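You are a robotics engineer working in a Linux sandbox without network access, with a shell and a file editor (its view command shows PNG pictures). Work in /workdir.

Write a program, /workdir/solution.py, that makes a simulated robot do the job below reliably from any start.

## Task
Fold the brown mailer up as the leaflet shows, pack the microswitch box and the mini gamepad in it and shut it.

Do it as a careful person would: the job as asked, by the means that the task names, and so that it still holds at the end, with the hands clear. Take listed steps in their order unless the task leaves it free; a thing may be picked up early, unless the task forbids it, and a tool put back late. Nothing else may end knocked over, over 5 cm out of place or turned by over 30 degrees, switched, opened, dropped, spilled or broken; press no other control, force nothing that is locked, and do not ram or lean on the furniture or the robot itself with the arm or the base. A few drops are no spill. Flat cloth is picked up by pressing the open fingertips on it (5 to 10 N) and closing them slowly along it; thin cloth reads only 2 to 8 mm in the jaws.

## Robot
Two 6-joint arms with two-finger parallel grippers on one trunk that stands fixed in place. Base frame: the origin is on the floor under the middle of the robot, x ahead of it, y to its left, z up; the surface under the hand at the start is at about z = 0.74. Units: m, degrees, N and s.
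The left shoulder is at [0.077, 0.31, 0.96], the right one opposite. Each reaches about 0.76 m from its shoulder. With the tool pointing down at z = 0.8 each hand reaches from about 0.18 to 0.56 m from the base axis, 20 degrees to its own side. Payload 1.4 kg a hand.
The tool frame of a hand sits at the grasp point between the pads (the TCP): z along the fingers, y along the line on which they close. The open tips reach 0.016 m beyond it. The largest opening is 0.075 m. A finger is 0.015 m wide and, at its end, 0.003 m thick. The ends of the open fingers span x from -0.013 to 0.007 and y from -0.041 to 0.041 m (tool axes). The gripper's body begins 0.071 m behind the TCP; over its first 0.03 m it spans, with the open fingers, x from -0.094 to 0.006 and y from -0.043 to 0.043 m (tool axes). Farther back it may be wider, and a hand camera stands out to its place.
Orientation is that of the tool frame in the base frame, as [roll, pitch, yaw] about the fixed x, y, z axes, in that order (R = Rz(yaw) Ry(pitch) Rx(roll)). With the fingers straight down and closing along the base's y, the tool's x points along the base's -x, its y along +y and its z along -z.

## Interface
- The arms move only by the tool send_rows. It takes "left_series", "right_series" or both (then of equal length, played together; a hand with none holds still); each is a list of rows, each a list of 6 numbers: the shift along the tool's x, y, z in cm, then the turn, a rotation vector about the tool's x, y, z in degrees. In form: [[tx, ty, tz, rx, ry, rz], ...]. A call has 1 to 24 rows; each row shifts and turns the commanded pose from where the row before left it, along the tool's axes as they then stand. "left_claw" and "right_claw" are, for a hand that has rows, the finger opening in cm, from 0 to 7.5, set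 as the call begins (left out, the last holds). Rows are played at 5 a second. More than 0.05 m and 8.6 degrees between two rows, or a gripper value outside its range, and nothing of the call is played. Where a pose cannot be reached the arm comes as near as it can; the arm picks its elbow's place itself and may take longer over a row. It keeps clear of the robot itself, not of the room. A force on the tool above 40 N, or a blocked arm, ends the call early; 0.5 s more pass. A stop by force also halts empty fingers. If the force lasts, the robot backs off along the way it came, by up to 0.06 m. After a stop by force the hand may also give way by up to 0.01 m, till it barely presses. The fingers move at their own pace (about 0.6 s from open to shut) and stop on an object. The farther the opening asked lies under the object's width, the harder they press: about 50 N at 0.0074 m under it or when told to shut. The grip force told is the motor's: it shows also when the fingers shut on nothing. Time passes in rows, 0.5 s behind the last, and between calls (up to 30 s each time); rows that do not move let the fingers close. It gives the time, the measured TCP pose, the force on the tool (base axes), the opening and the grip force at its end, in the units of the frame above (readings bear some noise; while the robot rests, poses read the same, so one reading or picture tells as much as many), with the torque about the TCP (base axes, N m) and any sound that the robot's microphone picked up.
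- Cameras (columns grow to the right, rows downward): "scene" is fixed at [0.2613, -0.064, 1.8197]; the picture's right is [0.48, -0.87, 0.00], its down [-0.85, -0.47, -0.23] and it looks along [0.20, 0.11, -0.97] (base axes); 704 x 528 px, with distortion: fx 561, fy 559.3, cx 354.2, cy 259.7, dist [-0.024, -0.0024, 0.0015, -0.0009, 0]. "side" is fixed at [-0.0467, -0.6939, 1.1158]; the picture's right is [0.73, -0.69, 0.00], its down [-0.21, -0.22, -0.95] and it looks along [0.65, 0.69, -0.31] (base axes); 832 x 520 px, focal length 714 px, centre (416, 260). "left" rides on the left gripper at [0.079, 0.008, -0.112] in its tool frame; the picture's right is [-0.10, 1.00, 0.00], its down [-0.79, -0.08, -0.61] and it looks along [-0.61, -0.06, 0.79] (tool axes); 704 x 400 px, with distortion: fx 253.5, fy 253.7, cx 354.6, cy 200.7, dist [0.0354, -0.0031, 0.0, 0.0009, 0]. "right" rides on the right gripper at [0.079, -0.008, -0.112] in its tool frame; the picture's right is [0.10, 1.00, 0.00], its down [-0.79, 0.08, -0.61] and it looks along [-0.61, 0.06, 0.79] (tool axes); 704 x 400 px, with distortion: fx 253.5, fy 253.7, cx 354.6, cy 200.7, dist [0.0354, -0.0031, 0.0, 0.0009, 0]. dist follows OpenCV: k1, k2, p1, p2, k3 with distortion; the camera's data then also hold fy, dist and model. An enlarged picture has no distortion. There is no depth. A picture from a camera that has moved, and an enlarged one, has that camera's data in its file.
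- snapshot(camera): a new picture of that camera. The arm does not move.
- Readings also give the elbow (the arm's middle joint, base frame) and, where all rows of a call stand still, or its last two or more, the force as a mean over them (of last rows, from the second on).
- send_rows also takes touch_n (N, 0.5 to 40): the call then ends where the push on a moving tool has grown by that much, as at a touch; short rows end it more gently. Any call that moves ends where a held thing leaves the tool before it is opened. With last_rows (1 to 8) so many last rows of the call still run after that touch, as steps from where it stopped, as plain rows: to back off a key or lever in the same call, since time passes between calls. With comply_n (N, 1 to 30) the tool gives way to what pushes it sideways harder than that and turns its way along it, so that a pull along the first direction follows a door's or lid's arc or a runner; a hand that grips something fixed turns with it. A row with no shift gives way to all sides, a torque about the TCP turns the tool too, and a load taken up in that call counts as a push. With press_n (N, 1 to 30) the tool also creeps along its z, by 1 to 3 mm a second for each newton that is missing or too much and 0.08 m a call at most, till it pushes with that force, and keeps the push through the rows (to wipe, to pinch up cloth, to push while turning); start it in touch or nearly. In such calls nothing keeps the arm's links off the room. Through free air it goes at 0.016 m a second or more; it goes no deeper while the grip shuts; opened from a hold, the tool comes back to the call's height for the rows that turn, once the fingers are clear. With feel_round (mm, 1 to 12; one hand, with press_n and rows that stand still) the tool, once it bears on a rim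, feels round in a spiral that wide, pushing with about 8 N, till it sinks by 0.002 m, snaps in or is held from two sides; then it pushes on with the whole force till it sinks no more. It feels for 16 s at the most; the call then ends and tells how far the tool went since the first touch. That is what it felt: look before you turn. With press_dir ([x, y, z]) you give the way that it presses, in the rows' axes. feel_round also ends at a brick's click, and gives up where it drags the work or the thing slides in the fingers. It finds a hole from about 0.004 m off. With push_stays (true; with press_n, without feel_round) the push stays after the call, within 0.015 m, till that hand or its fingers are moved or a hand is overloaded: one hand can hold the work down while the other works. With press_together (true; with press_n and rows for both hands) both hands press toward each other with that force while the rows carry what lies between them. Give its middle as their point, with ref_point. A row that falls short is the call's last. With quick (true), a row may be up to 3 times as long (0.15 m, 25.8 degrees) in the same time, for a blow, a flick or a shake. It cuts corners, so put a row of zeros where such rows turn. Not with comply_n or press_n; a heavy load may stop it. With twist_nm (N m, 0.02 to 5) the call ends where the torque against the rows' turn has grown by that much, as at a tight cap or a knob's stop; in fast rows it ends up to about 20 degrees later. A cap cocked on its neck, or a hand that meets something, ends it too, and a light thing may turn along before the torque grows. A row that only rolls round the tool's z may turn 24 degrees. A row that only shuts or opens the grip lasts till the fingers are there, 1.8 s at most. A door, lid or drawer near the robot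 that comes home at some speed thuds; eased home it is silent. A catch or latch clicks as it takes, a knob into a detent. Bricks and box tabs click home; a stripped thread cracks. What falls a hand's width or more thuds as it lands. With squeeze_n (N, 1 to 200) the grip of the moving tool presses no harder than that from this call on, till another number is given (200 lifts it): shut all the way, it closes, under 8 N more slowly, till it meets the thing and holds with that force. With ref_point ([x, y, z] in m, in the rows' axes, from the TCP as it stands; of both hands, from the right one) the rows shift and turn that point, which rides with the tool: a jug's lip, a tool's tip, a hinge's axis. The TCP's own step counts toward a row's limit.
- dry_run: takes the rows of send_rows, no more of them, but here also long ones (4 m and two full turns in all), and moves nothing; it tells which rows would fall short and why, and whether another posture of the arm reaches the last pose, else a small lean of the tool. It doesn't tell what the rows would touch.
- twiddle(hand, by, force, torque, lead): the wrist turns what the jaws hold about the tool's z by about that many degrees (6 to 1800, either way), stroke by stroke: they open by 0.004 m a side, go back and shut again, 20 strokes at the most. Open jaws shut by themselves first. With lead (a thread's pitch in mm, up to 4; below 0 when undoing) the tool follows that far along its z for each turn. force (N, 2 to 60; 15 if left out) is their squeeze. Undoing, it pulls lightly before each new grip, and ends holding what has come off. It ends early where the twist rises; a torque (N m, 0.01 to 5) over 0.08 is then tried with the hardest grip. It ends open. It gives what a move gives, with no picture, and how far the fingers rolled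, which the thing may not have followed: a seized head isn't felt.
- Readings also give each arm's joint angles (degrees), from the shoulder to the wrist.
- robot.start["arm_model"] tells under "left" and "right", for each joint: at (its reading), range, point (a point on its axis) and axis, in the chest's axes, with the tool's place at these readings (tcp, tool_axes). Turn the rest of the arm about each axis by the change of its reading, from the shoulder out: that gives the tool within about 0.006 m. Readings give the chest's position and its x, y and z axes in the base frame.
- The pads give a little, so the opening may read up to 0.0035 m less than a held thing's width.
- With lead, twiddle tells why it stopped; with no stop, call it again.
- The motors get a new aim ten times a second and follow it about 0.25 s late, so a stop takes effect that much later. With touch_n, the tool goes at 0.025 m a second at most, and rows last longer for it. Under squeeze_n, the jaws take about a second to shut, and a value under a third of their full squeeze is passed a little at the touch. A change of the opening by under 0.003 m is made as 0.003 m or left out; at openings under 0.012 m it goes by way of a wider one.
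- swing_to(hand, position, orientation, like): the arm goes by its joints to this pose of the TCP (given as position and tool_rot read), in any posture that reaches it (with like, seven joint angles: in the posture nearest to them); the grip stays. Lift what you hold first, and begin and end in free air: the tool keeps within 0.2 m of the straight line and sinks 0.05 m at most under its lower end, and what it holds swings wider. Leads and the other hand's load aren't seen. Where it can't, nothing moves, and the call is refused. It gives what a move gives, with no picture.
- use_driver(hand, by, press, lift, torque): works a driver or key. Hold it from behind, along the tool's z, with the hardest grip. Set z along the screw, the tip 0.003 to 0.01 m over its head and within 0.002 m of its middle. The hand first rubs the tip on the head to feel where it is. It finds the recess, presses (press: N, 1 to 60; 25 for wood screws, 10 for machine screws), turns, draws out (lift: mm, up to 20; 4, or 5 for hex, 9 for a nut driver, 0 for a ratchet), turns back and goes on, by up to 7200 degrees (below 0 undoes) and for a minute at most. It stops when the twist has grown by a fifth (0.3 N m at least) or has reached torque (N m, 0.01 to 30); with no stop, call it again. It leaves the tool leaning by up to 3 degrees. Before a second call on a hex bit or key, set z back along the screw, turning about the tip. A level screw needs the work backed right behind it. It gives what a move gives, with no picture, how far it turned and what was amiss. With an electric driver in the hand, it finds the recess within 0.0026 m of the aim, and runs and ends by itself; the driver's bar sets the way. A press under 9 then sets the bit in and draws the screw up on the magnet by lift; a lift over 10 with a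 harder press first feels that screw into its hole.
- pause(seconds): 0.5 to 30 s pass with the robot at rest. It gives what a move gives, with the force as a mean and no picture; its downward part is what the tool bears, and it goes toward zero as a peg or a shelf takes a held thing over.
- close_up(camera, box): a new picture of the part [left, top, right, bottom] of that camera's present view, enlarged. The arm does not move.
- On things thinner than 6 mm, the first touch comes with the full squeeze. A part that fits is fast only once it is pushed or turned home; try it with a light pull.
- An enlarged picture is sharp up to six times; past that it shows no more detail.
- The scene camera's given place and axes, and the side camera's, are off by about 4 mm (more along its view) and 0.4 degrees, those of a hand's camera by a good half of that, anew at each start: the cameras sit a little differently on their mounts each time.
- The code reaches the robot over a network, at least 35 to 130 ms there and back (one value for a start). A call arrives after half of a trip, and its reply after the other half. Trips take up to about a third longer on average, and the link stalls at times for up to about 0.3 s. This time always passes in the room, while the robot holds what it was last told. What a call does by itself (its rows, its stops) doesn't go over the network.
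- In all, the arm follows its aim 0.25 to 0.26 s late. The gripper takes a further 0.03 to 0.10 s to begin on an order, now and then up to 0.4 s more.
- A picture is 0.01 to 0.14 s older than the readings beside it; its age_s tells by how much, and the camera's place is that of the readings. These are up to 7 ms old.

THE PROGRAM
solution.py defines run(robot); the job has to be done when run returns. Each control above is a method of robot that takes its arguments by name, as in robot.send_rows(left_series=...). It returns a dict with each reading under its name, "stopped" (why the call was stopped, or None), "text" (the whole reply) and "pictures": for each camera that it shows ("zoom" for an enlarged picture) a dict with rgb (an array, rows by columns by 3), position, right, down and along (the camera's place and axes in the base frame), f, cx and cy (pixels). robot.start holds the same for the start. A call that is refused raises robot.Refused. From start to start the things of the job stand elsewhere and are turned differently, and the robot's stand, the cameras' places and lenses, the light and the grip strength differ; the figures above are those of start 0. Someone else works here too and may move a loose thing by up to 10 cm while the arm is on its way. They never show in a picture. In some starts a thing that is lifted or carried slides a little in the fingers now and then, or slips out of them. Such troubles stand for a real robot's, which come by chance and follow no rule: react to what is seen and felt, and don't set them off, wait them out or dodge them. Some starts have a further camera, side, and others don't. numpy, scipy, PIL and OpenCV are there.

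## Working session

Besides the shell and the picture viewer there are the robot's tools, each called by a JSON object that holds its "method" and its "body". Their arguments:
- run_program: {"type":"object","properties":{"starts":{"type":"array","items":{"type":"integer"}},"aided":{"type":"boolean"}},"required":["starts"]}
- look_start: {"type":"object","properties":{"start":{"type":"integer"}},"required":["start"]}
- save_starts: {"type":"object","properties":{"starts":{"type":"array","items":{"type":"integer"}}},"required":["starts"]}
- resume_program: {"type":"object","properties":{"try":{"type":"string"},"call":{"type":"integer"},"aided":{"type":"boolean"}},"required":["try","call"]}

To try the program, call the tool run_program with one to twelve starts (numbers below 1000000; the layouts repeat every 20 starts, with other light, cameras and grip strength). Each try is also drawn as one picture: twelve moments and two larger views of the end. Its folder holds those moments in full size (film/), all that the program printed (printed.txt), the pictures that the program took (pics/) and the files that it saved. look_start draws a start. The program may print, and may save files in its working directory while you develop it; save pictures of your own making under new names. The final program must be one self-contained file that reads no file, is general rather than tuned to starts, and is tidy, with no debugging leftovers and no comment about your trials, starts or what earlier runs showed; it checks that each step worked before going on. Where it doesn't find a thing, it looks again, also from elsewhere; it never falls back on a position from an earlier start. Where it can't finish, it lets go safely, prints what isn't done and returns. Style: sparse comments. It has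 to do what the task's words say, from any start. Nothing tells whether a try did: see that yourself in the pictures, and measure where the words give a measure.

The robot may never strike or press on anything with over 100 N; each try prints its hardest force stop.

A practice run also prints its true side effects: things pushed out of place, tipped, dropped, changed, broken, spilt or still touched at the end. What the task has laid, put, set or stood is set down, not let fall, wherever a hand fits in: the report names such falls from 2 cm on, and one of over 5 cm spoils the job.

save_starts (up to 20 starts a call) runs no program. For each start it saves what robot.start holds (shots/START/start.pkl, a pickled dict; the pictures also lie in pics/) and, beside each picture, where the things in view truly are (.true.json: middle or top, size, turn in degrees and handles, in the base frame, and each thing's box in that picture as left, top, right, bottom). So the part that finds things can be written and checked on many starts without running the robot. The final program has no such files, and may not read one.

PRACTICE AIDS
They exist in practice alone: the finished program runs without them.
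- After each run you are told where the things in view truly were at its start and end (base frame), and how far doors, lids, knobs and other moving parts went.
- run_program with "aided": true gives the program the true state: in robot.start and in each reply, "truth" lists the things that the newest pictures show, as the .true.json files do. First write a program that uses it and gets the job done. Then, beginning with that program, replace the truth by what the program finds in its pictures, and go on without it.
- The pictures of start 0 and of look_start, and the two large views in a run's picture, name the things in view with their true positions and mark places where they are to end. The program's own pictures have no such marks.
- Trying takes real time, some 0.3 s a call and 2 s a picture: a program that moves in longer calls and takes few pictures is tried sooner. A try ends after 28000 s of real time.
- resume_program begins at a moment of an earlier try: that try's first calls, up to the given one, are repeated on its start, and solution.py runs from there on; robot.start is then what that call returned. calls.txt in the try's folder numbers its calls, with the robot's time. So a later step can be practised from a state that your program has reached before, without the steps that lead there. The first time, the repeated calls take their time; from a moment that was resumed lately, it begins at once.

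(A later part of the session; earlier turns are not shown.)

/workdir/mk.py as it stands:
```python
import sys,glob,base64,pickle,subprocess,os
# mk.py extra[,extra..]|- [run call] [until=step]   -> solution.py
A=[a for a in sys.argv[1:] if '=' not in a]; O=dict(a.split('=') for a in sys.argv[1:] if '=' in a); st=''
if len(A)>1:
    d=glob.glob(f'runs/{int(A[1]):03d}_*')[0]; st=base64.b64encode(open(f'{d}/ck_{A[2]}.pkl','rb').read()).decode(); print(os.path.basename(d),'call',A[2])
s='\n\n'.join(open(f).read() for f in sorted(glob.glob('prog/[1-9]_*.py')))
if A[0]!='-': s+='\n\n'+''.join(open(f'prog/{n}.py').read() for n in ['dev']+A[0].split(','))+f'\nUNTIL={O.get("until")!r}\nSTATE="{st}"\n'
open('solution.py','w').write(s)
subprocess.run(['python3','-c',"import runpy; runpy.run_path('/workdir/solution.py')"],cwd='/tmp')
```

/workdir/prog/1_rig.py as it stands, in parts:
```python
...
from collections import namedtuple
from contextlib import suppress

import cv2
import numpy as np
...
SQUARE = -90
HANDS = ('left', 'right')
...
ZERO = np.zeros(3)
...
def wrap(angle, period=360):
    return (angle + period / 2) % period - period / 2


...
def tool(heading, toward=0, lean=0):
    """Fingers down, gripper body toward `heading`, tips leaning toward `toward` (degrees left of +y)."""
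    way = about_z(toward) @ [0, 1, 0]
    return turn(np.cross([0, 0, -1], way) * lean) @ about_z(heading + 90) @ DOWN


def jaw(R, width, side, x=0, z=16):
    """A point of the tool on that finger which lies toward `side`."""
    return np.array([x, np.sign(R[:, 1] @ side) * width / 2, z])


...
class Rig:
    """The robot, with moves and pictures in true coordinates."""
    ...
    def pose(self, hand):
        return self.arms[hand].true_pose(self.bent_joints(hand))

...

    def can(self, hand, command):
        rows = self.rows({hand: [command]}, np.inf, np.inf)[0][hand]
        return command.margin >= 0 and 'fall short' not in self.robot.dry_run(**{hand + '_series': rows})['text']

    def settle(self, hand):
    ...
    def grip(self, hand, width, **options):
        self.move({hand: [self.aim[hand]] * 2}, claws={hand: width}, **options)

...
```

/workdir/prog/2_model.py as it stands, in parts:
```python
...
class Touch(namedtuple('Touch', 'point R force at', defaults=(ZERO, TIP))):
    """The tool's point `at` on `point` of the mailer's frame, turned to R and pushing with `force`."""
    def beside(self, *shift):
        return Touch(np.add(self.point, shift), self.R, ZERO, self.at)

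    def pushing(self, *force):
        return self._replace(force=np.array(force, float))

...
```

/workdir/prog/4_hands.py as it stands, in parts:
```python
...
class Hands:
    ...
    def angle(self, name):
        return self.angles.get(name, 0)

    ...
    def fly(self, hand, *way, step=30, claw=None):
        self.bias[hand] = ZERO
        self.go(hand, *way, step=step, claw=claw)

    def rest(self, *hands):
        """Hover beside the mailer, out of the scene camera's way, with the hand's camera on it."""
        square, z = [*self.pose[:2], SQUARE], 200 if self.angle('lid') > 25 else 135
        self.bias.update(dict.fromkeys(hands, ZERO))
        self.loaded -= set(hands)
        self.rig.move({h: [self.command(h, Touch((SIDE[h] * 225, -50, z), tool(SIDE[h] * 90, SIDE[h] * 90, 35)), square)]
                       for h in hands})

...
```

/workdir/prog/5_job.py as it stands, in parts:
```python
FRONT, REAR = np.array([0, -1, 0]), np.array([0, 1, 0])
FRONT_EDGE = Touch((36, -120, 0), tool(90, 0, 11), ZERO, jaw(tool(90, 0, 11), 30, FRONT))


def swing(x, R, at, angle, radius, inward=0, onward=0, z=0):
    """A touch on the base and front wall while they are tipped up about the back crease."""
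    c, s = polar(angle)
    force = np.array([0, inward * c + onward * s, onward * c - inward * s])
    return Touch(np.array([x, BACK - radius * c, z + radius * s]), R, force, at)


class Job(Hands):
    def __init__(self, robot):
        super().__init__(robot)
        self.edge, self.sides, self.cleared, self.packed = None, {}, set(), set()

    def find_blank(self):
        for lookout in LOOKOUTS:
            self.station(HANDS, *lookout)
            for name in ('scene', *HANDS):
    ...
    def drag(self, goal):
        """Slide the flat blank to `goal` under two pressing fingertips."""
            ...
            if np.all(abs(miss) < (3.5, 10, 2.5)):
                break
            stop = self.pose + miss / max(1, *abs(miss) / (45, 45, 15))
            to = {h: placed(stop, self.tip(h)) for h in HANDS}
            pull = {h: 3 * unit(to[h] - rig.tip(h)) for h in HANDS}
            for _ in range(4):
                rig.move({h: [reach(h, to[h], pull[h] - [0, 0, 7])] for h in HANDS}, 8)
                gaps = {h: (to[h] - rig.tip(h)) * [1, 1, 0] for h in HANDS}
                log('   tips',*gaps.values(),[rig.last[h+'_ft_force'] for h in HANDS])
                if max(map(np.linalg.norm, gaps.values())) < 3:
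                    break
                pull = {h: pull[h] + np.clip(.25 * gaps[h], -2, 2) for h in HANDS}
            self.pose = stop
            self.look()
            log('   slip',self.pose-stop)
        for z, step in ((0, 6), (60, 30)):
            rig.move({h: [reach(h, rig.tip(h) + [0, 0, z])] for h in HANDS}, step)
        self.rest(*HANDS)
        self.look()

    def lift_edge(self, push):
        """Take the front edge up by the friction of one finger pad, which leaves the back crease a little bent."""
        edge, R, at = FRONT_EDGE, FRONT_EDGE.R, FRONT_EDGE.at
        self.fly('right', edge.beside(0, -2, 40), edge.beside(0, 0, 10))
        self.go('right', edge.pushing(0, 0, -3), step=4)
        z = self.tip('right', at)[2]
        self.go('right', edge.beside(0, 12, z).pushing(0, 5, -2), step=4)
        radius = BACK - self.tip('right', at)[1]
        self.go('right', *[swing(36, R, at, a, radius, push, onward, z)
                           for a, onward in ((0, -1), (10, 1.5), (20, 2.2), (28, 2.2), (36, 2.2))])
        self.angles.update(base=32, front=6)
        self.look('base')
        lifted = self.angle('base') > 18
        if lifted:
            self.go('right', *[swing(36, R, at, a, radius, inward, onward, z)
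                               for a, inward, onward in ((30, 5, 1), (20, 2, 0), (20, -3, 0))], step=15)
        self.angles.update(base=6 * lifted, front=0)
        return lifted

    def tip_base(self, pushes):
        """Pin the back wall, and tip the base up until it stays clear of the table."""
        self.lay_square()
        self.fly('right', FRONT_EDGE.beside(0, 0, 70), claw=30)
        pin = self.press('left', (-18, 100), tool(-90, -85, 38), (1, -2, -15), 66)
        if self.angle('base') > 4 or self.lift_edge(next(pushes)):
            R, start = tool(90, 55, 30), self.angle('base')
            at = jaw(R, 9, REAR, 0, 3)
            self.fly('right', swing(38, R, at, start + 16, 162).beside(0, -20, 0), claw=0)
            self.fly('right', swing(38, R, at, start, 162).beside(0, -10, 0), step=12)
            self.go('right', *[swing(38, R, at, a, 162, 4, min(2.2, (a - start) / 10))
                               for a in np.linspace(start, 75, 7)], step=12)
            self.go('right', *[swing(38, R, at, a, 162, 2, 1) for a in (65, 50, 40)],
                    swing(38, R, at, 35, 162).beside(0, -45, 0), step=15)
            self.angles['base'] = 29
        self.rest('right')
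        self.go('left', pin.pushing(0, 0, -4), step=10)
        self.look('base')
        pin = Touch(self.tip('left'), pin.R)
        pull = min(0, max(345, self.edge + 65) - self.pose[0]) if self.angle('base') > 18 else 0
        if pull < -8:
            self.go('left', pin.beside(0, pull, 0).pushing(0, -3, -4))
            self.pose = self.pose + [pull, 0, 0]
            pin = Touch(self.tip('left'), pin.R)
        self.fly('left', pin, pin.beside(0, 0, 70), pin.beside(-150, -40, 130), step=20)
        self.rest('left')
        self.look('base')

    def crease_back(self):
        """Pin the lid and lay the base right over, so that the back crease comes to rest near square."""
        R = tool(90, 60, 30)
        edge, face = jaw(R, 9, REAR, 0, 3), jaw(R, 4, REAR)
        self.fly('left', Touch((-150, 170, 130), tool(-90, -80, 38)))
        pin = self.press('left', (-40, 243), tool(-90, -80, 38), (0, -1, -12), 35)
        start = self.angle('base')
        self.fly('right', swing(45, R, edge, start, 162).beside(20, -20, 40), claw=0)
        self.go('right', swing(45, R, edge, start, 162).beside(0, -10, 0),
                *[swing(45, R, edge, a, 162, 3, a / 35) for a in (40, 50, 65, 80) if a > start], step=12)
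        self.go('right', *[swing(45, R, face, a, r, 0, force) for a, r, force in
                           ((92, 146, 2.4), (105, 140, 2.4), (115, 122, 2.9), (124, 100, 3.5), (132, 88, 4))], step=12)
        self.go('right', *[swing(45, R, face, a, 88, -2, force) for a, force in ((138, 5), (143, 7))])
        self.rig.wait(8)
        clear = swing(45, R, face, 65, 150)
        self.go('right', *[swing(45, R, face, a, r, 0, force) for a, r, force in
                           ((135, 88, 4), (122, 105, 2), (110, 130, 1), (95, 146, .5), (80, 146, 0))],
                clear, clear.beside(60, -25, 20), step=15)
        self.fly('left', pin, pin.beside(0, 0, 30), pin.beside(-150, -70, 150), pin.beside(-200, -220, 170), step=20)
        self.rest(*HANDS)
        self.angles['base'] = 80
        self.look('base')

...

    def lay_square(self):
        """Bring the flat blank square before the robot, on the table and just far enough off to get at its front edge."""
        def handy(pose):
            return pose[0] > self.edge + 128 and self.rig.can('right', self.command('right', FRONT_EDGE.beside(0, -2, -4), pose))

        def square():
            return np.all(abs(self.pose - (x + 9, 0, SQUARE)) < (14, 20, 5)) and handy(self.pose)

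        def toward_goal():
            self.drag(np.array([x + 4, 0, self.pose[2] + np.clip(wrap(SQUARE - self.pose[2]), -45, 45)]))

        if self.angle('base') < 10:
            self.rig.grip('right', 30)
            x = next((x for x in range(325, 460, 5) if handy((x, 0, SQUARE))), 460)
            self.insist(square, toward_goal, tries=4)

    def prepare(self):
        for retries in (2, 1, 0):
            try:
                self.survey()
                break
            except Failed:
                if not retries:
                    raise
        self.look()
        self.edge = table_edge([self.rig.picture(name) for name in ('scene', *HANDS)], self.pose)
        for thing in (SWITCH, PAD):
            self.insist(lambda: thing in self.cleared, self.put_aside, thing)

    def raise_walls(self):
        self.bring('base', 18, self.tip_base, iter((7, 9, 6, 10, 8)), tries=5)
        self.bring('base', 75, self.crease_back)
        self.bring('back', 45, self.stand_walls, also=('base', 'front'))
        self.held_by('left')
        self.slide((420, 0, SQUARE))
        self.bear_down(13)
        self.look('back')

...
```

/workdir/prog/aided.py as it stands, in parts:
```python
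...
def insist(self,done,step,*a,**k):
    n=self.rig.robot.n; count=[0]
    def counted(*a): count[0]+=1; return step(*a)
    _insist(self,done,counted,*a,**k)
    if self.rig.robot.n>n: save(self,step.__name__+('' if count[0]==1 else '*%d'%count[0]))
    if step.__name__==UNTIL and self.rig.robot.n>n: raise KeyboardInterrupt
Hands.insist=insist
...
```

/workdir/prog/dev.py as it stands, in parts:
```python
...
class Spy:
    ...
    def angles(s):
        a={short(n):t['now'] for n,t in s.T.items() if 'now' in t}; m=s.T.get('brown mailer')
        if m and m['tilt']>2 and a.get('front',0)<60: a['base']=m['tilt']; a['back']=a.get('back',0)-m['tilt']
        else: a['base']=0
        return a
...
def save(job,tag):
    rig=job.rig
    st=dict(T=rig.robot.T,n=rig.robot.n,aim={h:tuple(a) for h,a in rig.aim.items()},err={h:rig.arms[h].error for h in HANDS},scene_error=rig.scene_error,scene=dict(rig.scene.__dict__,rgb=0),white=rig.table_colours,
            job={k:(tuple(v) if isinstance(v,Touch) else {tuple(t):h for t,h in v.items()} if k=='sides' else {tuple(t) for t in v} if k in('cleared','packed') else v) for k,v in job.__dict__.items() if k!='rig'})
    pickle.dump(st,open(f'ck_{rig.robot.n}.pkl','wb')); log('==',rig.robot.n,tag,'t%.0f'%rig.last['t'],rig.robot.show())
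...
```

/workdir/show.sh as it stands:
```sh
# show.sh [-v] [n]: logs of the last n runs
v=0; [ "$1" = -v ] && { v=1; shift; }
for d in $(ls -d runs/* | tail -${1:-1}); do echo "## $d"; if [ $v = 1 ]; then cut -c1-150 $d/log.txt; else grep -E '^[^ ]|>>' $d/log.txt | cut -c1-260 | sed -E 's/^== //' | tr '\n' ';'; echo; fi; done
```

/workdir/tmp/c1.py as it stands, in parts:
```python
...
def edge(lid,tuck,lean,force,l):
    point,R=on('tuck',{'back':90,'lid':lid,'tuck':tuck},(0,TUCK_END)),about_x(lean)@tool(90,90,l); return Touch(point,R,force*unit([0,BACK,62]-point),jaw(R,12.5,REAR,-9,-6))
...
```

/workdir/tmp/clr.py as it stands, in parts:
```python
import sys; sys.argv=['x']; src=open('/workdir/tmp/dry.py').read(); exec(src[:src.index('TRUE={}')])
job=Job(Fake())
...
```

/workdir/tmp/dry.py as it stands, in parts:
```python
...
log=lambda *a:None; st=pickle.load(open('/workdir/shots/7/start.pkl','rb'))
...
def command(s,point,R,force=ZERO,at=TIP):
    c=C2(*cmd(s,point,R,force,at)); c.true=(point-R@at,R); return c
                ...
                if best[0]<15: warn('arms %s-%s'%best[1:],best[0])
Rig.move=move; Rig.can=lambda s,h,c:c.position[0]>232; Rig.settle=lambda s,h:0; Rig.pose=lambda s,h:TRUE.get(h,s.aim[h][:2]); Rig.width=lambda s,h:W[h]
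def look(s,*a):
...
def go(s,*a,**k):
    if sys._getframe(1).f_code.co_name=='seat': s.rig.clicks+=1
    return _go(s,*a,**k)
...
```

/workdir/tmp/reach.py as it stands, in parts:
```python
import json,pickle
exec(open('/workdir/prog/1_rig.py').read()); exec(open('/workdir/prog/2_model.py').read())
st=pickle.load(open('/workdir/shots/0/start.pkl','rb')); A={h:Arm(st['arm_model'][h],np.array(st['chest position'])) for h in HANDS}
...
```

```bash
cd /workdir
python3 - <<'E'
s=open('prog/5_job.py').read()
s=s.replace('''FRONT_EDGE = Touch((36, -120, 0), tool(90, 0, 11), ZERO, jaw(tool(90, 0, 11), 30, FRONT))
''','''FRONT_EDGE = Touch((36, -118, 0), tool(90, 0, 10), ZERO, jaw(tool(90, 0, 10), 30, FRONT))
''')
s=s.replace('''class Job(Hands):''','''def under_edge(angle, *force):
    R = tool(90, 74, 30)
    return swing(38, R, jaw(R, 9, REAR, 0, 3), angle, 162, *force)


class Job(Hands):''')
old=s[s.index("            R, start = tool(90, 55, 30), self.angle('base')"):s.index("            self.angles['base'] = 29")]
new='''            start = self.angle('base')
            self.fly('right', under_edge(start + 16).beside(0, -18, 0), claw=0)
            self.fly('right', under_edge(start).beside(0, -9, 0), step=12)
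            self.go('right', *[under_edge(a, 4.5, min(2.2, (a - start) / 10)) for a in np.linspace(start, 75, 7)], step=12)
            self.go('right', *[under_edge(a, 2, 1) for a in (65, 50, 40)], under_edge(35).beside(0, -40, 0), step=15)
'''
s=s.replace(old,new)
s=s.replace("edge.beside(0, 12, z).pushing(0, 5, -2)","edge.beside(0, 10, z).pushing(0, 5, -2)")
old=s[s.index("    def lay_square"):s.index("    def prepare")]
new='''    def lay_square(self):
        """Bring the flat blank square before the robot, on the table and just far enough off to get at its front edge."""
        def handy(pose, spare):
            way = FRONT_EDGE.beside(0, -2, 40), FRONT_EDGE.pushing(0, 0, -3), under_edge(5).beside(0, -9, 0)
            return pose[0] - spare > self.edge + 125 and self.rig.can(
                'right', *[self.command('right', touch, np.subtract(pose, (spare, 0, 0))) for touch in way])

        def square():
            return np.all(abs(self.pose - (x + 5, 0, SQUARE)) < (15, 20, 7)) and handy(self.pose, 3)

        def toward_goal():
            self.drag(np.array([x, 0, self.pose[2] + np.clip(wrap(SQUARE - self.pose[2]), -45, 45)]))

        if self.angle('base') < 14:
            x = next((x for x in range(330, 460, 5) if handy((x, 0, SQUARE), 8)), 460)
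            self.insist(square, toward_goal, tries=4)

'''
s=s.replace(old,new)
s=s.replace("iter((7, 9, 6, 10, 8)), tries=5)","cycle((7, 6, 9, 8, 5, 10)), tries=8)")
s=s.replace("                log('   tips',*gaps.values(),[rig.last[h+'_ft_force'] for h in HANDS])\n","").replace("            log('   slip',self.pose-stop)\n","")
open('prog/5_job.py','w').write(s)
s=open('prog/1_rig.py').read()
s=s.replace('''    def can(self, hand, command):
        rows = self.rows({hand: [command]}, np.inf, np.inf)[0][hand]
        return command.margin >= 0 and 'fall short' not in self.robot.dry_run(**{hand + '_series': rows})['text']
''','''    def can(self, hand, *way):
        rows = {hand + '_series': self.rows({hand: way}, np.inf, np.inf)[0][hand]}
        return all(command.margin >= 0 for command in way) and 'fall short' not in self.robot.dry_run(**rows)['text']
''')
s=s.replace("from contextlib import suppress\n","from contextlib import suppress\nfrom itertools import cycle\n")
open('prog/1_rig.py','w').write(s)
s=open('tmp/dry.py').read()
s=s.replace("Rig.can=lambda s,h,c:c.position[0]>232","Rig.can=lambda s,h,*c:c[0].position[0]>222")
open('tmp/dry.py','w').write(s)
s=open('prog/aided.py').read()
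s=s.replace("if self.rig.robot.n>n: save(","if count[0]: save(").replace("and self.rig.robot.n>n: raise","and count[0]: raise")
open('prog/aided.py','w').write(s)
E
python3 mk.py aided && python3 tmp/dry.py edge=120 to=raise_walls 2>&1 | cut -c1-120 | tail -40
```

```text
tip_base:1068/lift_edge:1052 CMD arms fore-j5 13
tip_base:1068/lift_edge:1058 CMD arms fore-j5 19
tip_base:1084 l p0 finger-back 0
crease_back:1106 l p0 finger-tuck -0
```

{"method": "run_program", "body": {"starts": [22,26,33,24], "aided": true}}

```text
start 22: the program ran to its end; ended at 175 s after 174 calls; force stops 0; side effects: none; picture: runs/087_start22/film.png
truly, at the start (base frame, m): brown mailer middle [0.248, -0.069, 0.741], turned -105.0 degrees; microswitch box middle [0.338, -0.325, 0.748], turned -64.0 degrees; brown mailer inside top [0.252, -0.07, 0.743], turned -105.0 degrees; mini gamepad middle [0.39, 0.297, 0.748], turned 163.0 degrees; brown mailer left wall top middle [0.287, 0.076, 0.741], turned to -0.0 degrees (shut 90.0, open 0.0); brown mailer left inner wall middle [0.296, 0.107, 0.741], turned to -0.0 degrees (shut 90.0, open 0.0); brown mailer right lid wing middle [0.377, -0.206, 0.741], turned to 0.0 degrees (shut 90.0, open 0.0); brown mailer right back ear middle [0.296, -0.194, 0.741], turned to 0.0 degrees (shut 90.0, open 0.0); brown mailer left outer wall middle [0.279, 0.045, 0.741], turned to -0.0 degrees (shut 90.0, open 0.0); brown mailer left back ear middle [0.353, 0.014, 0.741], turned to 0.0 degrees (shut 90.0, open 0.0); brown mailer lid middle [0.403, -0.111, 0.741], turned to -0.0 degrees (shut 90.0, open 0.0); brown mailer back wall middle [0.326, -0.091, 0.741], turned to -0.0 degrees (shut 90.0, open 0.0); brown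 mailer right outer wall middle [0.217, -0.183, 0.741], turned to -0.0 degrees (shut 90.0, open 0.0); brown mailer left front ear middle [0.199, 0.055, 0.741], turned to -0.0 degrees (shut 90.0, open 0.0); brown mailer right wall top middle [0.208, -0.215, 0.741], turned to -0.0 degrees (shut 90.0, open 0.0); brown mailer left lid wing middle [0.429, -0.016, 0.741], turned to 0.0 degrees (shut 90.0, open 0.0)
truly, at the end (base frame, m): brown mailer middle [0.357, 0.016, 0.767], turned -99.0 degrees; microswitch box middle [0.338, -0.325, 0.748], turned -64.0 degrees; brown mailer inside top [0.362, 0.015, 0.766], turned -99.0 degrees; mini gamepad middle [0.389, 0.329, 0.748], turned 162.0 degrees; brown mailer right inner wall middle [0.329, -0.165, 0.768], turned to -0.0 degrees (shut 90.0, open 0.0); brown mailer left front ear middle [0.306, 0.133, 0.806], turned to 0.0 degrees (shut 90.0, open 0.0); brown mailer right wall top middle [0.334, -0.133, 0.767], turned to -0.0 degrees (shut 90.0, open 0.0); brown mailer left inner wall middle [0.387, 0.196, 0.768], turned to 0.0 degrees (shut 90.0, open 0.0); brown mailer right front ear middle [0.272, -0.08, 0.806], turned to 0.0 degrees (shut 90.0, open 0.0); brown mailer left wall top middle [0.381, 0.165, 0.768], turned to 0.0 degrees (shut 90.0, open 0.0); brown mailer right outer wall middle [0.339, -0.101, 0.767], turned to 0.5 degrees (shut 90.0, open 0.0); brown mailer left outer wall middle [0.376, 0.132, 0.767], turned to 0.8 degrees (shut 90.0, open 0.0); brown mailer right back ear middle [0.413, -0.102, 0.742], turned to 0.2 degrees (shut 90.0, open 0.0); brown mailer front wall middle [0.288, 0.027, 0.807], turned to 1.3 degrees (shut 90.0, open 0.0); brown mailer left back ear middle [0.446, 0.11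, 0.742], turned to 0.1 degrees (shut 90.0, open 0.0); brown mailer right lid wing middle [0.494, -0.106, 0.742], turned to 0.1 degrees (shut 90.0, open 0.0)
truly, parts that move: brown mailer left wall top turns from 90 (shut) to 0 (open) degrees: -0 at the start, -0 to -0 on the way, 0 at the end; brown mailer left inner wall turns from 90 (shut) to 0 (open) degrees: -0 at the start, -0 to -0 on the way, 0 at the end; brown mailer right lid wing turns from 90 (shut) to 0 (open) degrees: 0 at the start, 0 to 0.1 on the way, 0.1 at the end; brown mailer right back ear turns from 90 (shut) to 0 (open) degrees: 0 at the start, 0 to 0.2 on the way, 0.2 at the end; brown mailer left outer wall turns from 90 (shut) to 0 (open) degrees: -0 at the start, -0 to 0.8 on the way, 0.8 at the end; brown mailer left back ear turns from 90 (shut) to 0 (open) degrees: 0 at the start, -0.1 to 0.1 on the way, 0.1 at the end; brown mailer lid turns from 90 (shut) to 0 (open) degrees: -0 at the start, -0 to 0.5 on the way, 0.4 at the end; brown mailer back wall turns from 90 (shut) to 0 (open) degrees: -0 at the start, -0 to 74.2 on the way, 28.6 at the end

start 26: the program ran to its end; ended at 721 s after 492 calls; force stops 0; side effects: none; picture: runs/087_start26/film.png
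truly, at the start (base frame, m): brown mailer middle [0.374, 0.067, 0.741], turned -66.0 degrees; microswitch box middle [0.353, -0.224, 0.748], turned -14.0 degrees; brown mailer inside top [0.377, 0.068, 0.743], turned -66.0 degrees; mini gamepad middle [0.468, 0.37, 0.748], turned -42.0 degrees; brown mailer right front ear middle [0.346, -0.064, 0.741], turned to -0.0 degrees (shut 90.0, open 0.0); brown mailer front wall middle [0.3, 0.033, 0.741], turned to 0.0 degrees (shut 90.0, open 0.0); brown mailer right outer wall middle [0.423, -0.041, 0.741], turned to -0.0 degrees (shut 90.0, open 0.0); brown mailer left inner wall middle [0.298, 0.233, 0.741], turned to -0.0 degrees (shut 90.0, open 0.0); brown mailer left wall top middle [0.311, 0.204, 0.741], turned to -0.0 degrees (shut 90.0, open 0.0); brown mailer right wall top middle [0.436, -0.071, 0.741], turned to -0.0 degrees (shut 90.0, open 0.0); brown mailer left outer wall middle [0.325, 0.174, 0.741], turned to -0.0 degrees (shut 90.0, open 0.0); brown mailer left back ear middle [0.402, 0.197, 0.741], turned to 0.0 degrees (shut 90.0, open 0.0); brown mailer right inner wall middle [0.449, -0.1, 0.741], turned to -0.0 degrees (shut 90.0, open 0.0); brown mailer left front ear middle [0.257, 0.131, 0.741], turned to -0.0 degrees (shut 90.0, open 0.0); brown mailer right back ear middle [0.491, 0.002, 0.741], turned to 0.0 degrees (shut 90.0, open 0.0); brown mailer left lid wing middle [0.479, 0.223, 0.741], turned to 0.0 degrees (shut 90.0, open 0.0)
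truly, at the end (base frame, m): brown mailer middle [0.38, 0.004, 0.741], turned -84.0 degrees; microswitch box middle [0.383, 0.001, 0.751], turned 95.0 degrees; brown mailer inside top [0.384, 0.004, 0.743], turned -84.0 degrees; mini gamepad middle [0.382, 0.006, 0.768], turned -86.0 degrees; brown mailer left wall top middle [0.372, 0.089, 0.8], turned to 93.7 degrees (shut 90.0, open 0.0); brown mailer right wall top middle [0.388, -0.081, 0.801], turned to 83.0 degrees (shut 90.0, open 0.0); brown mailer right front ear middle [0.359, -0.084, 0.77], turned to 89.4 degrees (shut 90.0, open 0.0); brown mailer left outer wall middle [0.372, 0.092, 0.771], turned to 89.5 degrees (shut 90.0, open 0.0); brown mailer left front ear middle [0.343, 0.086, 0.77], turned to 89.4 degrees (shut 90.0, open 0.0); brown mailer right outer wall middle [0.389, -0.084, 0.771], turned to 89.6 degrees (shut 90.0, open 0.0); brown mailer left lid wing middle [0.372, 0.081, 0.781], turned to 88.8 degrees (shut 90.0, open 0.0); brown mailer right lid wing middle [0.387, -0.073, 0.781], turned to 88.9 degrees (shut 90.0, open 0.0); brown mailer right inner wall middle [0.388, -0.077, 0.773], turned to 96.3 degrees (shut 90.0, open 0.0); brown mailer left inner wall middle [0.372, 0.085, 0.771], turned to 85.6 degrees (shut 90.0, open 0.0); brown mailer left back ear middle [0.4, 0.091, 0.769], turned to 89.5 degrees (shut 90.0, open 0.0); brown mailer right back ear middle [0.417, -0.078, 0.769], turned to 89.5 degrees (shut 90.0, open 0.0)
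truly, parts that move: brown mailer right front ear turns from 90 (shut) to 0 (open) degrees: -0 at the start, -0 to 167.4 on the way, 89.4 at the end; brown mailer front wall turns from 90 (shut) to 0 (open) degrees: 0 at the start, -1.6 to 92.8 on the way, 89.5 at the end; brown mailer right outer wall turns from 90 (shut) to 0 (open) degrees: -0 at the start, -0.5 to 90.5 on the way, 89.6 at the end; brown mailer left inner wall turns from 90 (shut) to 0 (open) degrees: -0 at the start, -0.1 to 110.8 on the way, 85.6 at the end; brown mailer left wall top turns from 90 (shut) to 0 (open) degrees: -0 at the start, -0 to 99.1 on the way, 93.7 at the end; brown mailer right wall top turns from 90 (shut) to 0 (open) degrees: -0 at the start, -0 to 95.8 on the way, 83 at the end; brown mailer left outer wall turns from 90 (shut) to 0 (open) degrees: -0 at the start, -0.5 to 90.5 on the way, 89.5 at the end; brown mailer left back ear turns from 90 (shut) to 0 (open) degrees: 0 at the start, 0 to 171.2 on the way, 89.5 at the end

start 33: the program ran to its end; ended at 200 s after 183 calls; force stops 0; side effects: none; picture: runs/087_start33/film.png
truly, at the start (base frame, m): brown mailer middle [0.323, -0.058, 0.741], turned -99.0 degrees; microswitch box middle [0.333, -0.394, 0.748], turned 117.0 degrees; brown mailer inside top [0.327, -0.058, 0.743], turned -99.0 degrees; mini gamepad middle [0.415, 0.263, 0.748], turned -42.0 degrees; brown mailer left wall top middle [0.347, 0.091, 0.741], turned to -0.0 degrees (shut 90.0, open 0.0); brown mailer left outer wall middle [0.342, 0.059, 0.741], turned to -0.0 degrees (shut 90.0, open 0.0); brown mailer left inner wall middle [0.352, 0.123, 0.741], turned to -0.0 degrees (shut 90.0, open 0.0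); brown mailer left front ear middle [0.262, 0.061, 0.741], turned to -0.0 degrees (shut 90.0, open 0.0); brown mailer left back ear middle [0.419, 0.036, 0.741], turned to 0.0 degrees (shut 90.0, open 0.0); brown mailer front wall middle [0.243, -0.045, 0.741], turned to 0.0 degrees (shut 90.0, open 0.0); brown mailer right outer wall middle [0.304, -0.174, 0.741], turned to -0.0 degrees (shut 90.0, open 0.0); brown mailer back wall middle [0.403, -0.071, 0.741], turned to -0.0 degrees (shut 90.0, open 0.0); brown mailer right wall top middle [0.299, -0.206, 0.741], turned to -0.0 degrees (shut 90.0, open 0.0); brown mailer right inner wall middle [0.294, -0.238, 0.741], turned to -0.0 degrees (shut 90.0, open 0.0); brown mailer right front ear middle [0.227, -0.151, 0.741], turned to -0.0 degrees (shut 90.0, open 0.0); brown mailer left lid wing middle [0.497, 0.014, 0.741], turned to 0.0 degrees (shut 90.0, open 0.0)
truly, at the end (base frame, m): brown mailer middle [0.344, 0.008, 0.767], turned -99.0 degrees; microswitch box middle [0.333, -0.394, 0.748], turned 117.0 degrees; brown mailer inside top [0.349, 0.007, 0.767], turned -99.0 degrees; mini gamepad middle [0.368, 0.327, 0.748], turned -42.0 degrees; brown mailer right inner wall middle [0.315, -0.172, 0.768], turned to -0.0 degrees (shut 90.0, open 0.0); brown mailer left front ear middle [0.294, 0.125, 0.807], turned to 0.1 degrees (shut 90.0, open 0.0); brown mailer right wall top middle [0.32, -0.141, 0.768], turned to 0.1 degrees (shut 90.0, open 0.0); brown mailer left inner wall middle [0.375, 0.188, 0.768], turned to 0.0 degrees (shut 90.0, open 0.0); brown mailer right front ear middle [0.259, -0.087, 0.807], turned to 0.1 degrees (shut 90.0, open 0.0); brown mailer left wall top middle [0.37,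 0.157, 0.768], turned to 0.2 degrees (shut 90.0, open 0.0); brown mailer right outer wall middle [0.325, -0.108, 0.768], turned to 0.4 degrees (shut 90.0, open 0.0); brown mailer left outer wall middle [0.364, 0.124, 0.768], turned to 0.6 degrees (shut 90.0, open 0.0); brown mailer right back ear middle [0.399, -0.11, 0.742], turned to 0.2 degrees (shut 90.0, open 0.0); brown mailer front wall middle [0.276, 0.019, 0.808], turned to 1.3 degrees (shut 90.0, open 0.0); brown mailer left back ear middle [0.434, 0.102, 0.742], turned to 0.2 degrees (shut 90.0, open 0.0); brown mailer right lid wing middle [0.48, -0.114, 0.742], turned to 0.1 degrees (shut 90.0, open 0.0)
truly, parts that move: brown mailer left wall top turns from 90 (shut) to 0 (open) degrees: -0 at the start, -0 to 0.2 on the way, 0.2 at the end; brown mailer left outer wall turns from 90 (shut) to 0 (open) degrees: -0 at the start, -0 to 0.6 on the way, 0.6 at the end; brown mailer left inner wall turns from 90 (shut) to 0 (open) degrees: -0 at the start, -0 to 0.1 on the way, 0 at the end; brown mailer left front ear turns from 90 (shut) to 0 (open) degrees: -0 at the start, -0 to 0.1 on the way, 0.1 at the end; brown mailer left back ear turns from 90 (shut) to 0 (open) degrees: 0 at the start, 0 to 0.2 on the way, 0.2 at the end; brown mailer front wall turns from 90 (shut) to 0 (open) degrees: 0 at the start, 0 to 6.8 on the way, 1.3 at the end; brown mailer right outer wall turns from 90 (shut) to 0 (open) degrees: -0 at the start, -0 to 0.4 on the way, 0.4 at the end; brown mailer back wall turns from 90 (shut) to 0 (open) degrees: -0 at the start, -0 to 74.5 on the way, 29.3 at the end

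start 24: the program ran to its end; ended at 722 s after 485 calls; force stops 0; side effects: none; picture: runs/087_start24/film.png
truly, at the start (base frame, m): brown mailer middle [0.33, -0.089, 0.741], turned -63.0 degrees; microswitch box middle [0.398, -0.352, 0.748], turned 110.0 degrees; brown mailer inside top [0.333, -0.087, 0.743], turned -63.0 degrees; mini gamepad middle [0.413, 0.273, 0.748], turned 14.0 degrees; brown mailer right inner wall middle [0.414, -0.252, 0.741], turned to -0.0 degrees (shut 90.0, open 0.0); brown mailer right wall top middle [0.399, -0.223, 0.741], turned to -0.0 degrees (shut 90.0, open 0.0); brown mailer right front ear middle [0.308, -0.221, 0.741], turned to -0.0 degrees (shut 90.0, open 0.0); brown mailer right outer wall middle [0.384, -0.194, 0.741], turned to -0.0 degrees (shut 90.0, open 0.0); brown mailer left wall top middle [0.26, 0.045, 0.741], turned to -0.0 degrees (shut 90.0, open 0.0); brown mailer left outer wall middle [0.275, 0.015, 0.741], turned to -0.0 degrees (shut 90.0, open 0.0); brown mailer left inner wall middle [0.245, 0.073, 0.741], turned to -0.0 degrees (shut 90.0, open 0.0); brown mailer left back ear middle [0.351, 0.043, 0.741], turned to 0.0 degrees (shut 90.0, open 0.0); brown mailer left front ear middle [0.209, -0.031, 0.741], turned to -0.0 degrees (shut 90.0, open 0.0); brown mailer right back ear middle [0.45, -0.148, 0.741], turned to 0.0 degrees (shut 90.0, open 0.0); brown mailer front wall middle [0.258, -0.126, 0.741], turned to 0.0 degrees (shut 90.0, open 0.0); brown mailer left lid wing middle [0.427, 0.072, 0.741], turned to 0.0 degrees (shut 90.0, open 0.0)
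truly, at the end (base frame, m): brown mailer middle [0.399, -0.001, 0.741], turned -83.0 degrees; microswitch box middle [0.402, -0.006, 0.751], turned -82.0 degrees; brown mailer inside top [0.403, -0.001, 0.743], turned -83.0 degrees; mini gamepad middle [0.402, 0.001, 0.768], turned -84.0 degrees; brown mailer left wall top middle [0.389, 0.083, 0.801], turned to 81.6 degrees (shut 90.0, open 0.0); yellow t-shirt middle [0.549, 0.467, 0.772], its own corners (two of the hem, then the upper outer ends) [[0.545, 0.546, 0.741], [0.553, 0.474, 0.741], [0.451, 0.418, 0.741], [0.626, 0.522, 0.741]], the middle of its top edge [0.527, 0.383, 0.745], 20% lying open; brown mailer right wall top middle [0.41, -0.086, 0.801], turned to 83.5 degrees (shut 90.0, open 0.0); brown mailer right front ear middle [0.381, -0.089, 0.77], turned to 89.4 degrees (shut 90.0, open 0.0); brown mailer left outer wall middle [0.389, 0.086, 0.771], turned to 89.6 degrees (shut 90.0, open 0.0); brown mailer left front ear middle [0.36, 0.079, 0.77], turned to 89.4 degrees (shut 90.0, open 0.0); brown mailer right outer wall middle [0.41, -0.089, 0.771], turned to 89.6 degrees (shut 90.0, open 0.0); brown mailer left inner wall middle [0.39, 0.079, 0.773], turned to 97.7 degrees (shut 90.0, open 0.0); brown mailer left lid wing middle [0.391, 0.076, 0.777], turned to 89.0 degrees (shut 90.0, open 0.0); brown mailer right inner wall middle [0.409, -0.082, 0.773], turned to 95.7 degrees (shut 90.0, open 0.0); brown mailer left back ear middle [0.417, 0.086, 0.769], turned to 89.5 degrees (shut 90.0, open 0.0); brown mailer right lid wing middle [0.41, -0.078, 0.777], turned to 89.0 degrees (shut 90.0, open 0.0)
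truly, parts that move: brown mailer right inner wall turns from 90 (shut) to 0 (open) degrees: -0 at the start, -0 to 108.7 on the way, 95.7 at the end; brown mailer right wall top turns from 90 (shut) to 0 (open) degrees: -0 at the start, -0 to 99.3 on the way, 83.5 at the end; brown mailer right front ear turns from 90 (shut) to 0 (open) degrees: -0 at the start, -0 to 168.2 on the way, 89.4 at the end; brown mailer right outer wall turns from 90 (shut) to 0 (open) degrees: -0 at the start, -0 to 90.5 on the way, 89.6 at the end; brown mailer left wall top turns from 90 (shut) to 0 (open) degrees: -0 at the start, -0 to 99.5 on the way, 81.6 at the end; brown mailer left outer wall turns from 90 (shut) to 0 (open) degrees: -0 at the start, -0 to 90.5 on the way, 89.6 at the end; brown mailer left inner wall turns from 90 (shut) to 0 (open) degrees: -0 at the start, -0 to 111.1 on the way, 97.7 at the end; brown mailer left back ear turns from 90 (shut) to 0 (open) degrees: 0 at the start, -0.1 to 172 on the way, 89.5 at the end
```

```bash
cd /workdir && sh show.sh 4
```

```text
## runs/087_start22
calib 10 11 [ 242.2  -70.6 -104.9] [0.6 1.9 3.1 2.6 2.4 2.6 1.8 1.3 1.7 1.6];shift [-5.8 -1.6  0.1];26 put_aside t17  |248 -69 -105;43 put_aside t37 ;43 PREPARE t37 ;edge 152.0 ;MISHAP the right hand cannot reach its place [('counted', 1728), ('toward_goal', 1547), ('drag', 1032)];102 toward_goal t88 ;129 tip_base t135 ;MISHAP the left hand cannot reach its place [('counted', 1728), ('crease_back', 1093), ('press', 861)];MISHAP the left hand cannot reach its place [('counted', 1728), ('crease_back', 1093), ('press', 861)];MISHAP the left hand cannot reach its place [('counted', 1728), ('crease_back', 1093), ('press', 861)];ERR Failed('the left hand cannot reach its place')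 [('<lambda>', 1733), ('raise_walls', 1568), ('bring', 963), ('insist', 1729), ('insist', 960)];end base=29 front=1 LO=1 |351 17 -99;
## runs/087_start24
calib 11 11 [324.5 -89.2 -62.7] [0.3 2.7 1.6 2.9 2.2 1.1 1.6 1.5 1.2 2.4 1.6];shift [-5.5 -0.2  0.1];28 put_aside t18  |330 -89 -63;45 put_aside t42 ;45 PREPARE t42 ;edge 168.0 ;82 toward_goal t70  |371 -2 -89;109 tip_base t118 ;125 crease_back t163 ;133 stand_walls t176 ;138 RAISE_WALLS t183 ;149 fold_back_ear t204 ;160 fold_front_ear t219 ;170 hold_front t233 ;181 fold_back_ear t254 ;192 fold_front_ear t268 ;192 FOLD_EARS t268 ;216 pinch_ears t310 ;   >> heard: click;245 roll_side t356 ;255 hold_front t373 ;   >> heard: click;284 roll_side t419 ;284 ROLL_SIDES t419 ;packed? right 0.55 6 -3;packed? scene 0.66 6 -0;packed? left 0.21 10 2;packed? right 0.00 690 24;319 pack t469 ;325 hold_front t479 ;packed? left 0.83 -3 -3;packed? scene 0.79 -1 0;packed? left 0.11 21 -21;packed? right 0.65 3 0;363 pack t529 ;363 PACK_BOTH t529 ;369 hold_front t540 ;385 fold_wing t565 ;395 hold_front t579 ;406 fold_wing t599 lid=-1;406 FOLD_WINGS t599 ;427 lower_lid t629 ;484 tuck_in t718 ;485 CLOSE t722 ;end back=91 front=89 LBE=90 LFE=89 LI=98 LO=90 LT=82 LW=89 lid=92 RBE=90 RFE=89 RI=96 RO=90 RT=84 RW=89 tuck=88 |399 -1 -83;
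## runs/087_start26
calib 11 11 [374.2  60.4 -66.7] [0.5 1.4 2.  2.1 3.1 1.6 1.9 1.4 1.9 0.8 1.4];shift [ 0.2 -6.8 -1.2];42 put_aside t40  |374 67 -66;43 put_aside t40 ;43 PREPARE t40 ;edge 192.0 ;90 toward_goal t82  |371 9 -87;117 tip_base t130 ;133 crease_back t174 ;141 stand_walls t187 ;146 RAISE_WALLS t194 ;157 fold_back_ear t215 ;168 fold_front_ear t229 ;178 hold_front t243 ;189 fold_back_ear t263 ;200 fold_front_ear t277 ;200 FOLD_EARS t277 ;224 pinch_ears t318 ;   >> heard: click;253 roll_side t365 ;263 hold_front t381 ;   >> heard: click;292 roll_side t426 ;292 ROLL_SIDES t426 ;packed? right 0.56 6 -4;packed? scene 0.63 4 -1;packed? left 0.17 3 -4;packed? right 0.13 -4 -0;330 pack t475 ;336 hold_front t488 ;packed? left 0.84 -2 0;packed? scene 0.81 -1 -3;packed? left 0.10 33 -23;packed? right 0.24 -33 10;370 pack t533 ;370 PACK_BOTH t533 ;376 hold_front t543 ;392 fold_wing t568 lid=-1;402 hold_front t582 ;413 fold_wing t601 ;413 FOLD_WINGS t601 ;434 lower_lid t630 LI=85;491 tuck_in t717 ;492 CLOSE t721 ;end back=91 front=90 LBE=90 LFE=89 LI=86 LO=90 LT=94 LW=89 lid=87 RBE=90 RFE=89 RI=96 RO=90 RT=83 RW=89 tuck=93 |380 4 -84;
## runs/087_start33
calib 11 11 [329.7 -56.6 -98.5] [0.9 1.8 1.5 2.3 1.2 1.7 1.7 2.  1.6 2.  1.5];shift [5.9 1.6 0.6];28 put_aside t19  |323 -58 -99;45 put_aside t45 ;45 PREPARE t45 ;edge 100.0 ;MISHAP the right hand cannot reach its place [('counted', 1728), ('toward_goal', 1547), ('drag', 1032)];111 toward_goal t106 ;138 tip_base t156 ;MISHAP the left hand cannot reach its place [('counted', 1728), ('crease_back', 1093), ('press', 861)];MISHAP the left hand cannot reach its place [('counted', 1728), ('crease_back', 1093), ('press', 861)];MISHAP the left hand cannot reach its place [('counted', 1728), ('crease_back', 1093), ('press', 861)];ERR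 Failed('the left hand cannot reach its place') [('<lambda>', 1733), ('raise_walls', 1568), ('bring', 963), ('insist', 1729), ('insist', 960)];end back=-1 base=30 front=1 LO=1 |337 9 -99;
```

```bash
cd /workdir && for d in runs/087_*; do echo $d $(stat -c %y $d/solution.py $d/log.txt $d/film.png | cut -c12-19) $(grep -cE 'snapshot|close_up' $d/calls.txt) $(ls $d/pics | wc -l); done; ls runs/087_start26/film; grep -E "drag|MISHAP" runs/087_start22/log.txt runs/087_start33/log.txt runs/087_start24/log.txt | cut -c1-130
```

```text
runs/087_start22 01:00:27 01:07:04 00:00:00 58 124
runs/087_start24 01:00:29 01:27:23 00:00:00 153 314
runs/087_start26 01:00:21 01:28:24 00:00:00 154 316
runs/087_start33 01:00:27 01:07:45 00:00:00 63 134
00_0s.png
01_22s.png
02_47s.png
03_86s.png
04_125s.png
05_185s.png
06_267s.png
07_368s.png
08_471s.png
09_530s.png
10_621s.png
11_721s.png
runs/087_start22/log.txt:  see 61 drag (280 -51 -101) q0.09 e(0 1 0) 
runs/087_start22/log.txt:  see 68 drag (323 -33 -93) q0.10 e(1 0 0) 
runs/087_start22/log.txt:  see 75 drag (359 -4 -92) q0.10 e(0 0 1) 
runs/087_start22/log.txt:  see 82 drag (365 3 -92) q0.11 e(0 1 0) 
runs/087_start22/log.txt:MISHAP the right hand cannot reach its place [('counted', 1728), ('toward_goal', 1547), ('drag', 1032)]
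runs/087_start22/log.txt:MISHAP the left hand cannot reach its place [('counted', 1728), ('crease_back', 1093), ('press', 861)]
runs/087_start22/log.txt:MISHAP the left hand cannot reach its place [('counted', 1728), ('crease_back', 1093), ('press', 861)]
runs/087_start22/log.txt:MISHAP the left hand cannot reach its place [('counted', 1728), ('crease_back', 1093), ('press', 861)]
runs/087_start33/log.txt:  see 63 drag (351 -21 -97) q0.19 e(0 0 0) 
runs/087_start33/log.txt:  see 70 drag (357 -11 -97) q0.19 e(0 0 0) 
runs/087_start33/log.txt:  see 77 drag (358 -3 -96) q0.18 e(0 -1 0) 
runs/087_start33/log.txt:  see 84 drag (360 0 -95) q0.16 e(0 0 0) 
runs/087_start33/log.txt:  see 91 drag (362 1 -94) q0.15 e(0 1 0) 
runs/087_start33/log.txt:MISHAP the right hand cannot reach its place [('counted', 1728), ('toward_goal', 1547), ('drag', 1032)]
runs/087_start33/log.txt:MISHAP the left hand cannot reach its place [('counted', 1728), ('crease_back', 1093), ('press', 861)]
runs/087_start33/log.txt:MISHAP the left hand cannot reach its place [('counted', 1728), ('crease_back', 1093), ('press', 861)]
runs/087_start33/log.txt:MISHAP the left hand cannot reach its place [('counted', 1728), ('crease_back', 1093), ('press', 861)]
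runs/087_start24/log.txt:  see 61 drag (342 -52 -73) q0.11 e(0 0 0) 
runs/087_start24/log.txt:  see 68 drag (359 -11 -85) q0.13 e(-1 0 0) 
runs/087_start24/log.txt:  see 75 drag (367 -1 -89) q0.14 e(0 0 0) 
runs/087_start24/log.txt:  see 81 drag (366 -1 -89) q0.29 e(0 1 0) 
```

View /workdir/runs/087_start26/film.png

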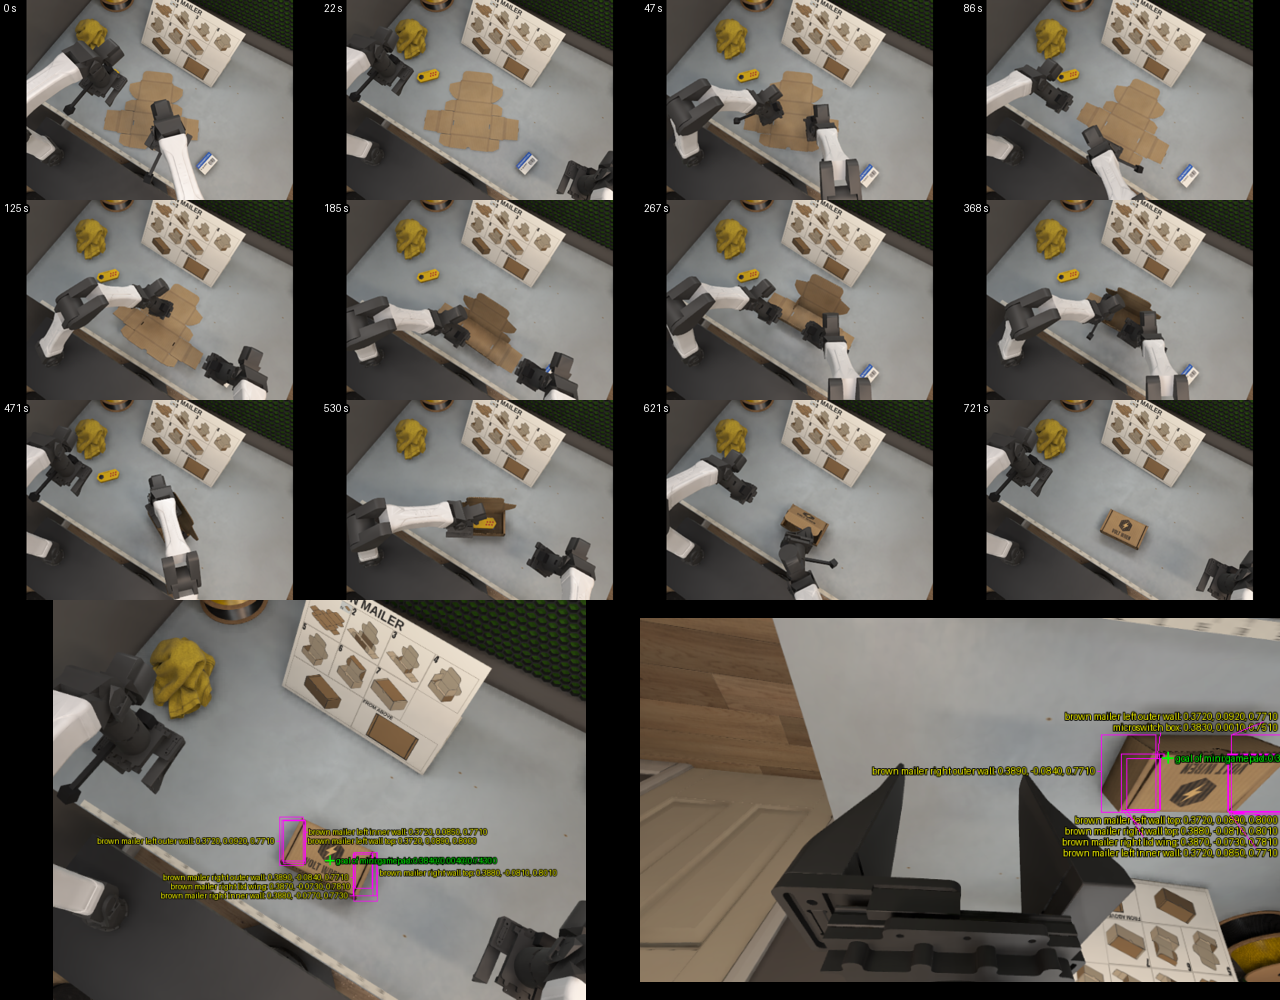

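```bash
cd /workdir
cat > prog/x.py <<'E'
def steps(job):
    def probe():
        rig=job.rig
        def least(t,y=0,yaw=-90,lo=250,hi=378):
            for _ in range(6):
                x=(lo+hi)//2
                if rig.can('right',job.command('right',t,(x,y,yaw))): hi=x
                else: lo=x
            return hi
        job.rig.grip('right',0)
        for z in (5,60,120): log('vertical z',z,[least(Touch((36,-120,z),tool(90)),y) for y in (80,0,-80,-160)])
        for h in (60,75,105): log('heading',h,least(Touch((36,-120,5),tool(h))))
        for h,t,l in ((90,0,10),(90,45,14),(90,74,30),(90,90,30),(75,0,10),(75,30,16),(60,0,10),(60,30,20)):
            R=tool(h,t,l); log('closed',h,t,l,least(swing(38,R,jaw(R,9,REAR,0,3),7,162).beside(0,-8,0)))
        for w in (30,60):
            job.rig.grip('right',w)
            for h,t,l in ((90,0,10),(90,45,14),(90,60,25)):
                R=tool(h,t,l); log('open',w,h,t,l,least(swing(38,R,jaw(R,w,FRONT,0,3),7,162).beside(0,-8,0)))
    return [('survey',job.survey),('rest',lambda:(setattr(job,'edge',0),job.rest('right'))),('probe',probe)]
E
python3 mk.py aided,x
python3 - <<'E'
import cv2,glob,numpy as np
ims=[]
for s in (22,24,33):
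    F=sorted(glob.glob(f'/workdir/runs/087_start{s}/film/*.png')); a,b=cv2.imread(F[0]),cv2.imread(F[-1]); ims.append(cv2.addWeighted(a,.5,b,.5,0)[:330,330:])
cv2.imwrite('/workdir/tmp/a.png',np.hstack(ims))
E
```

```text
(no output)
```

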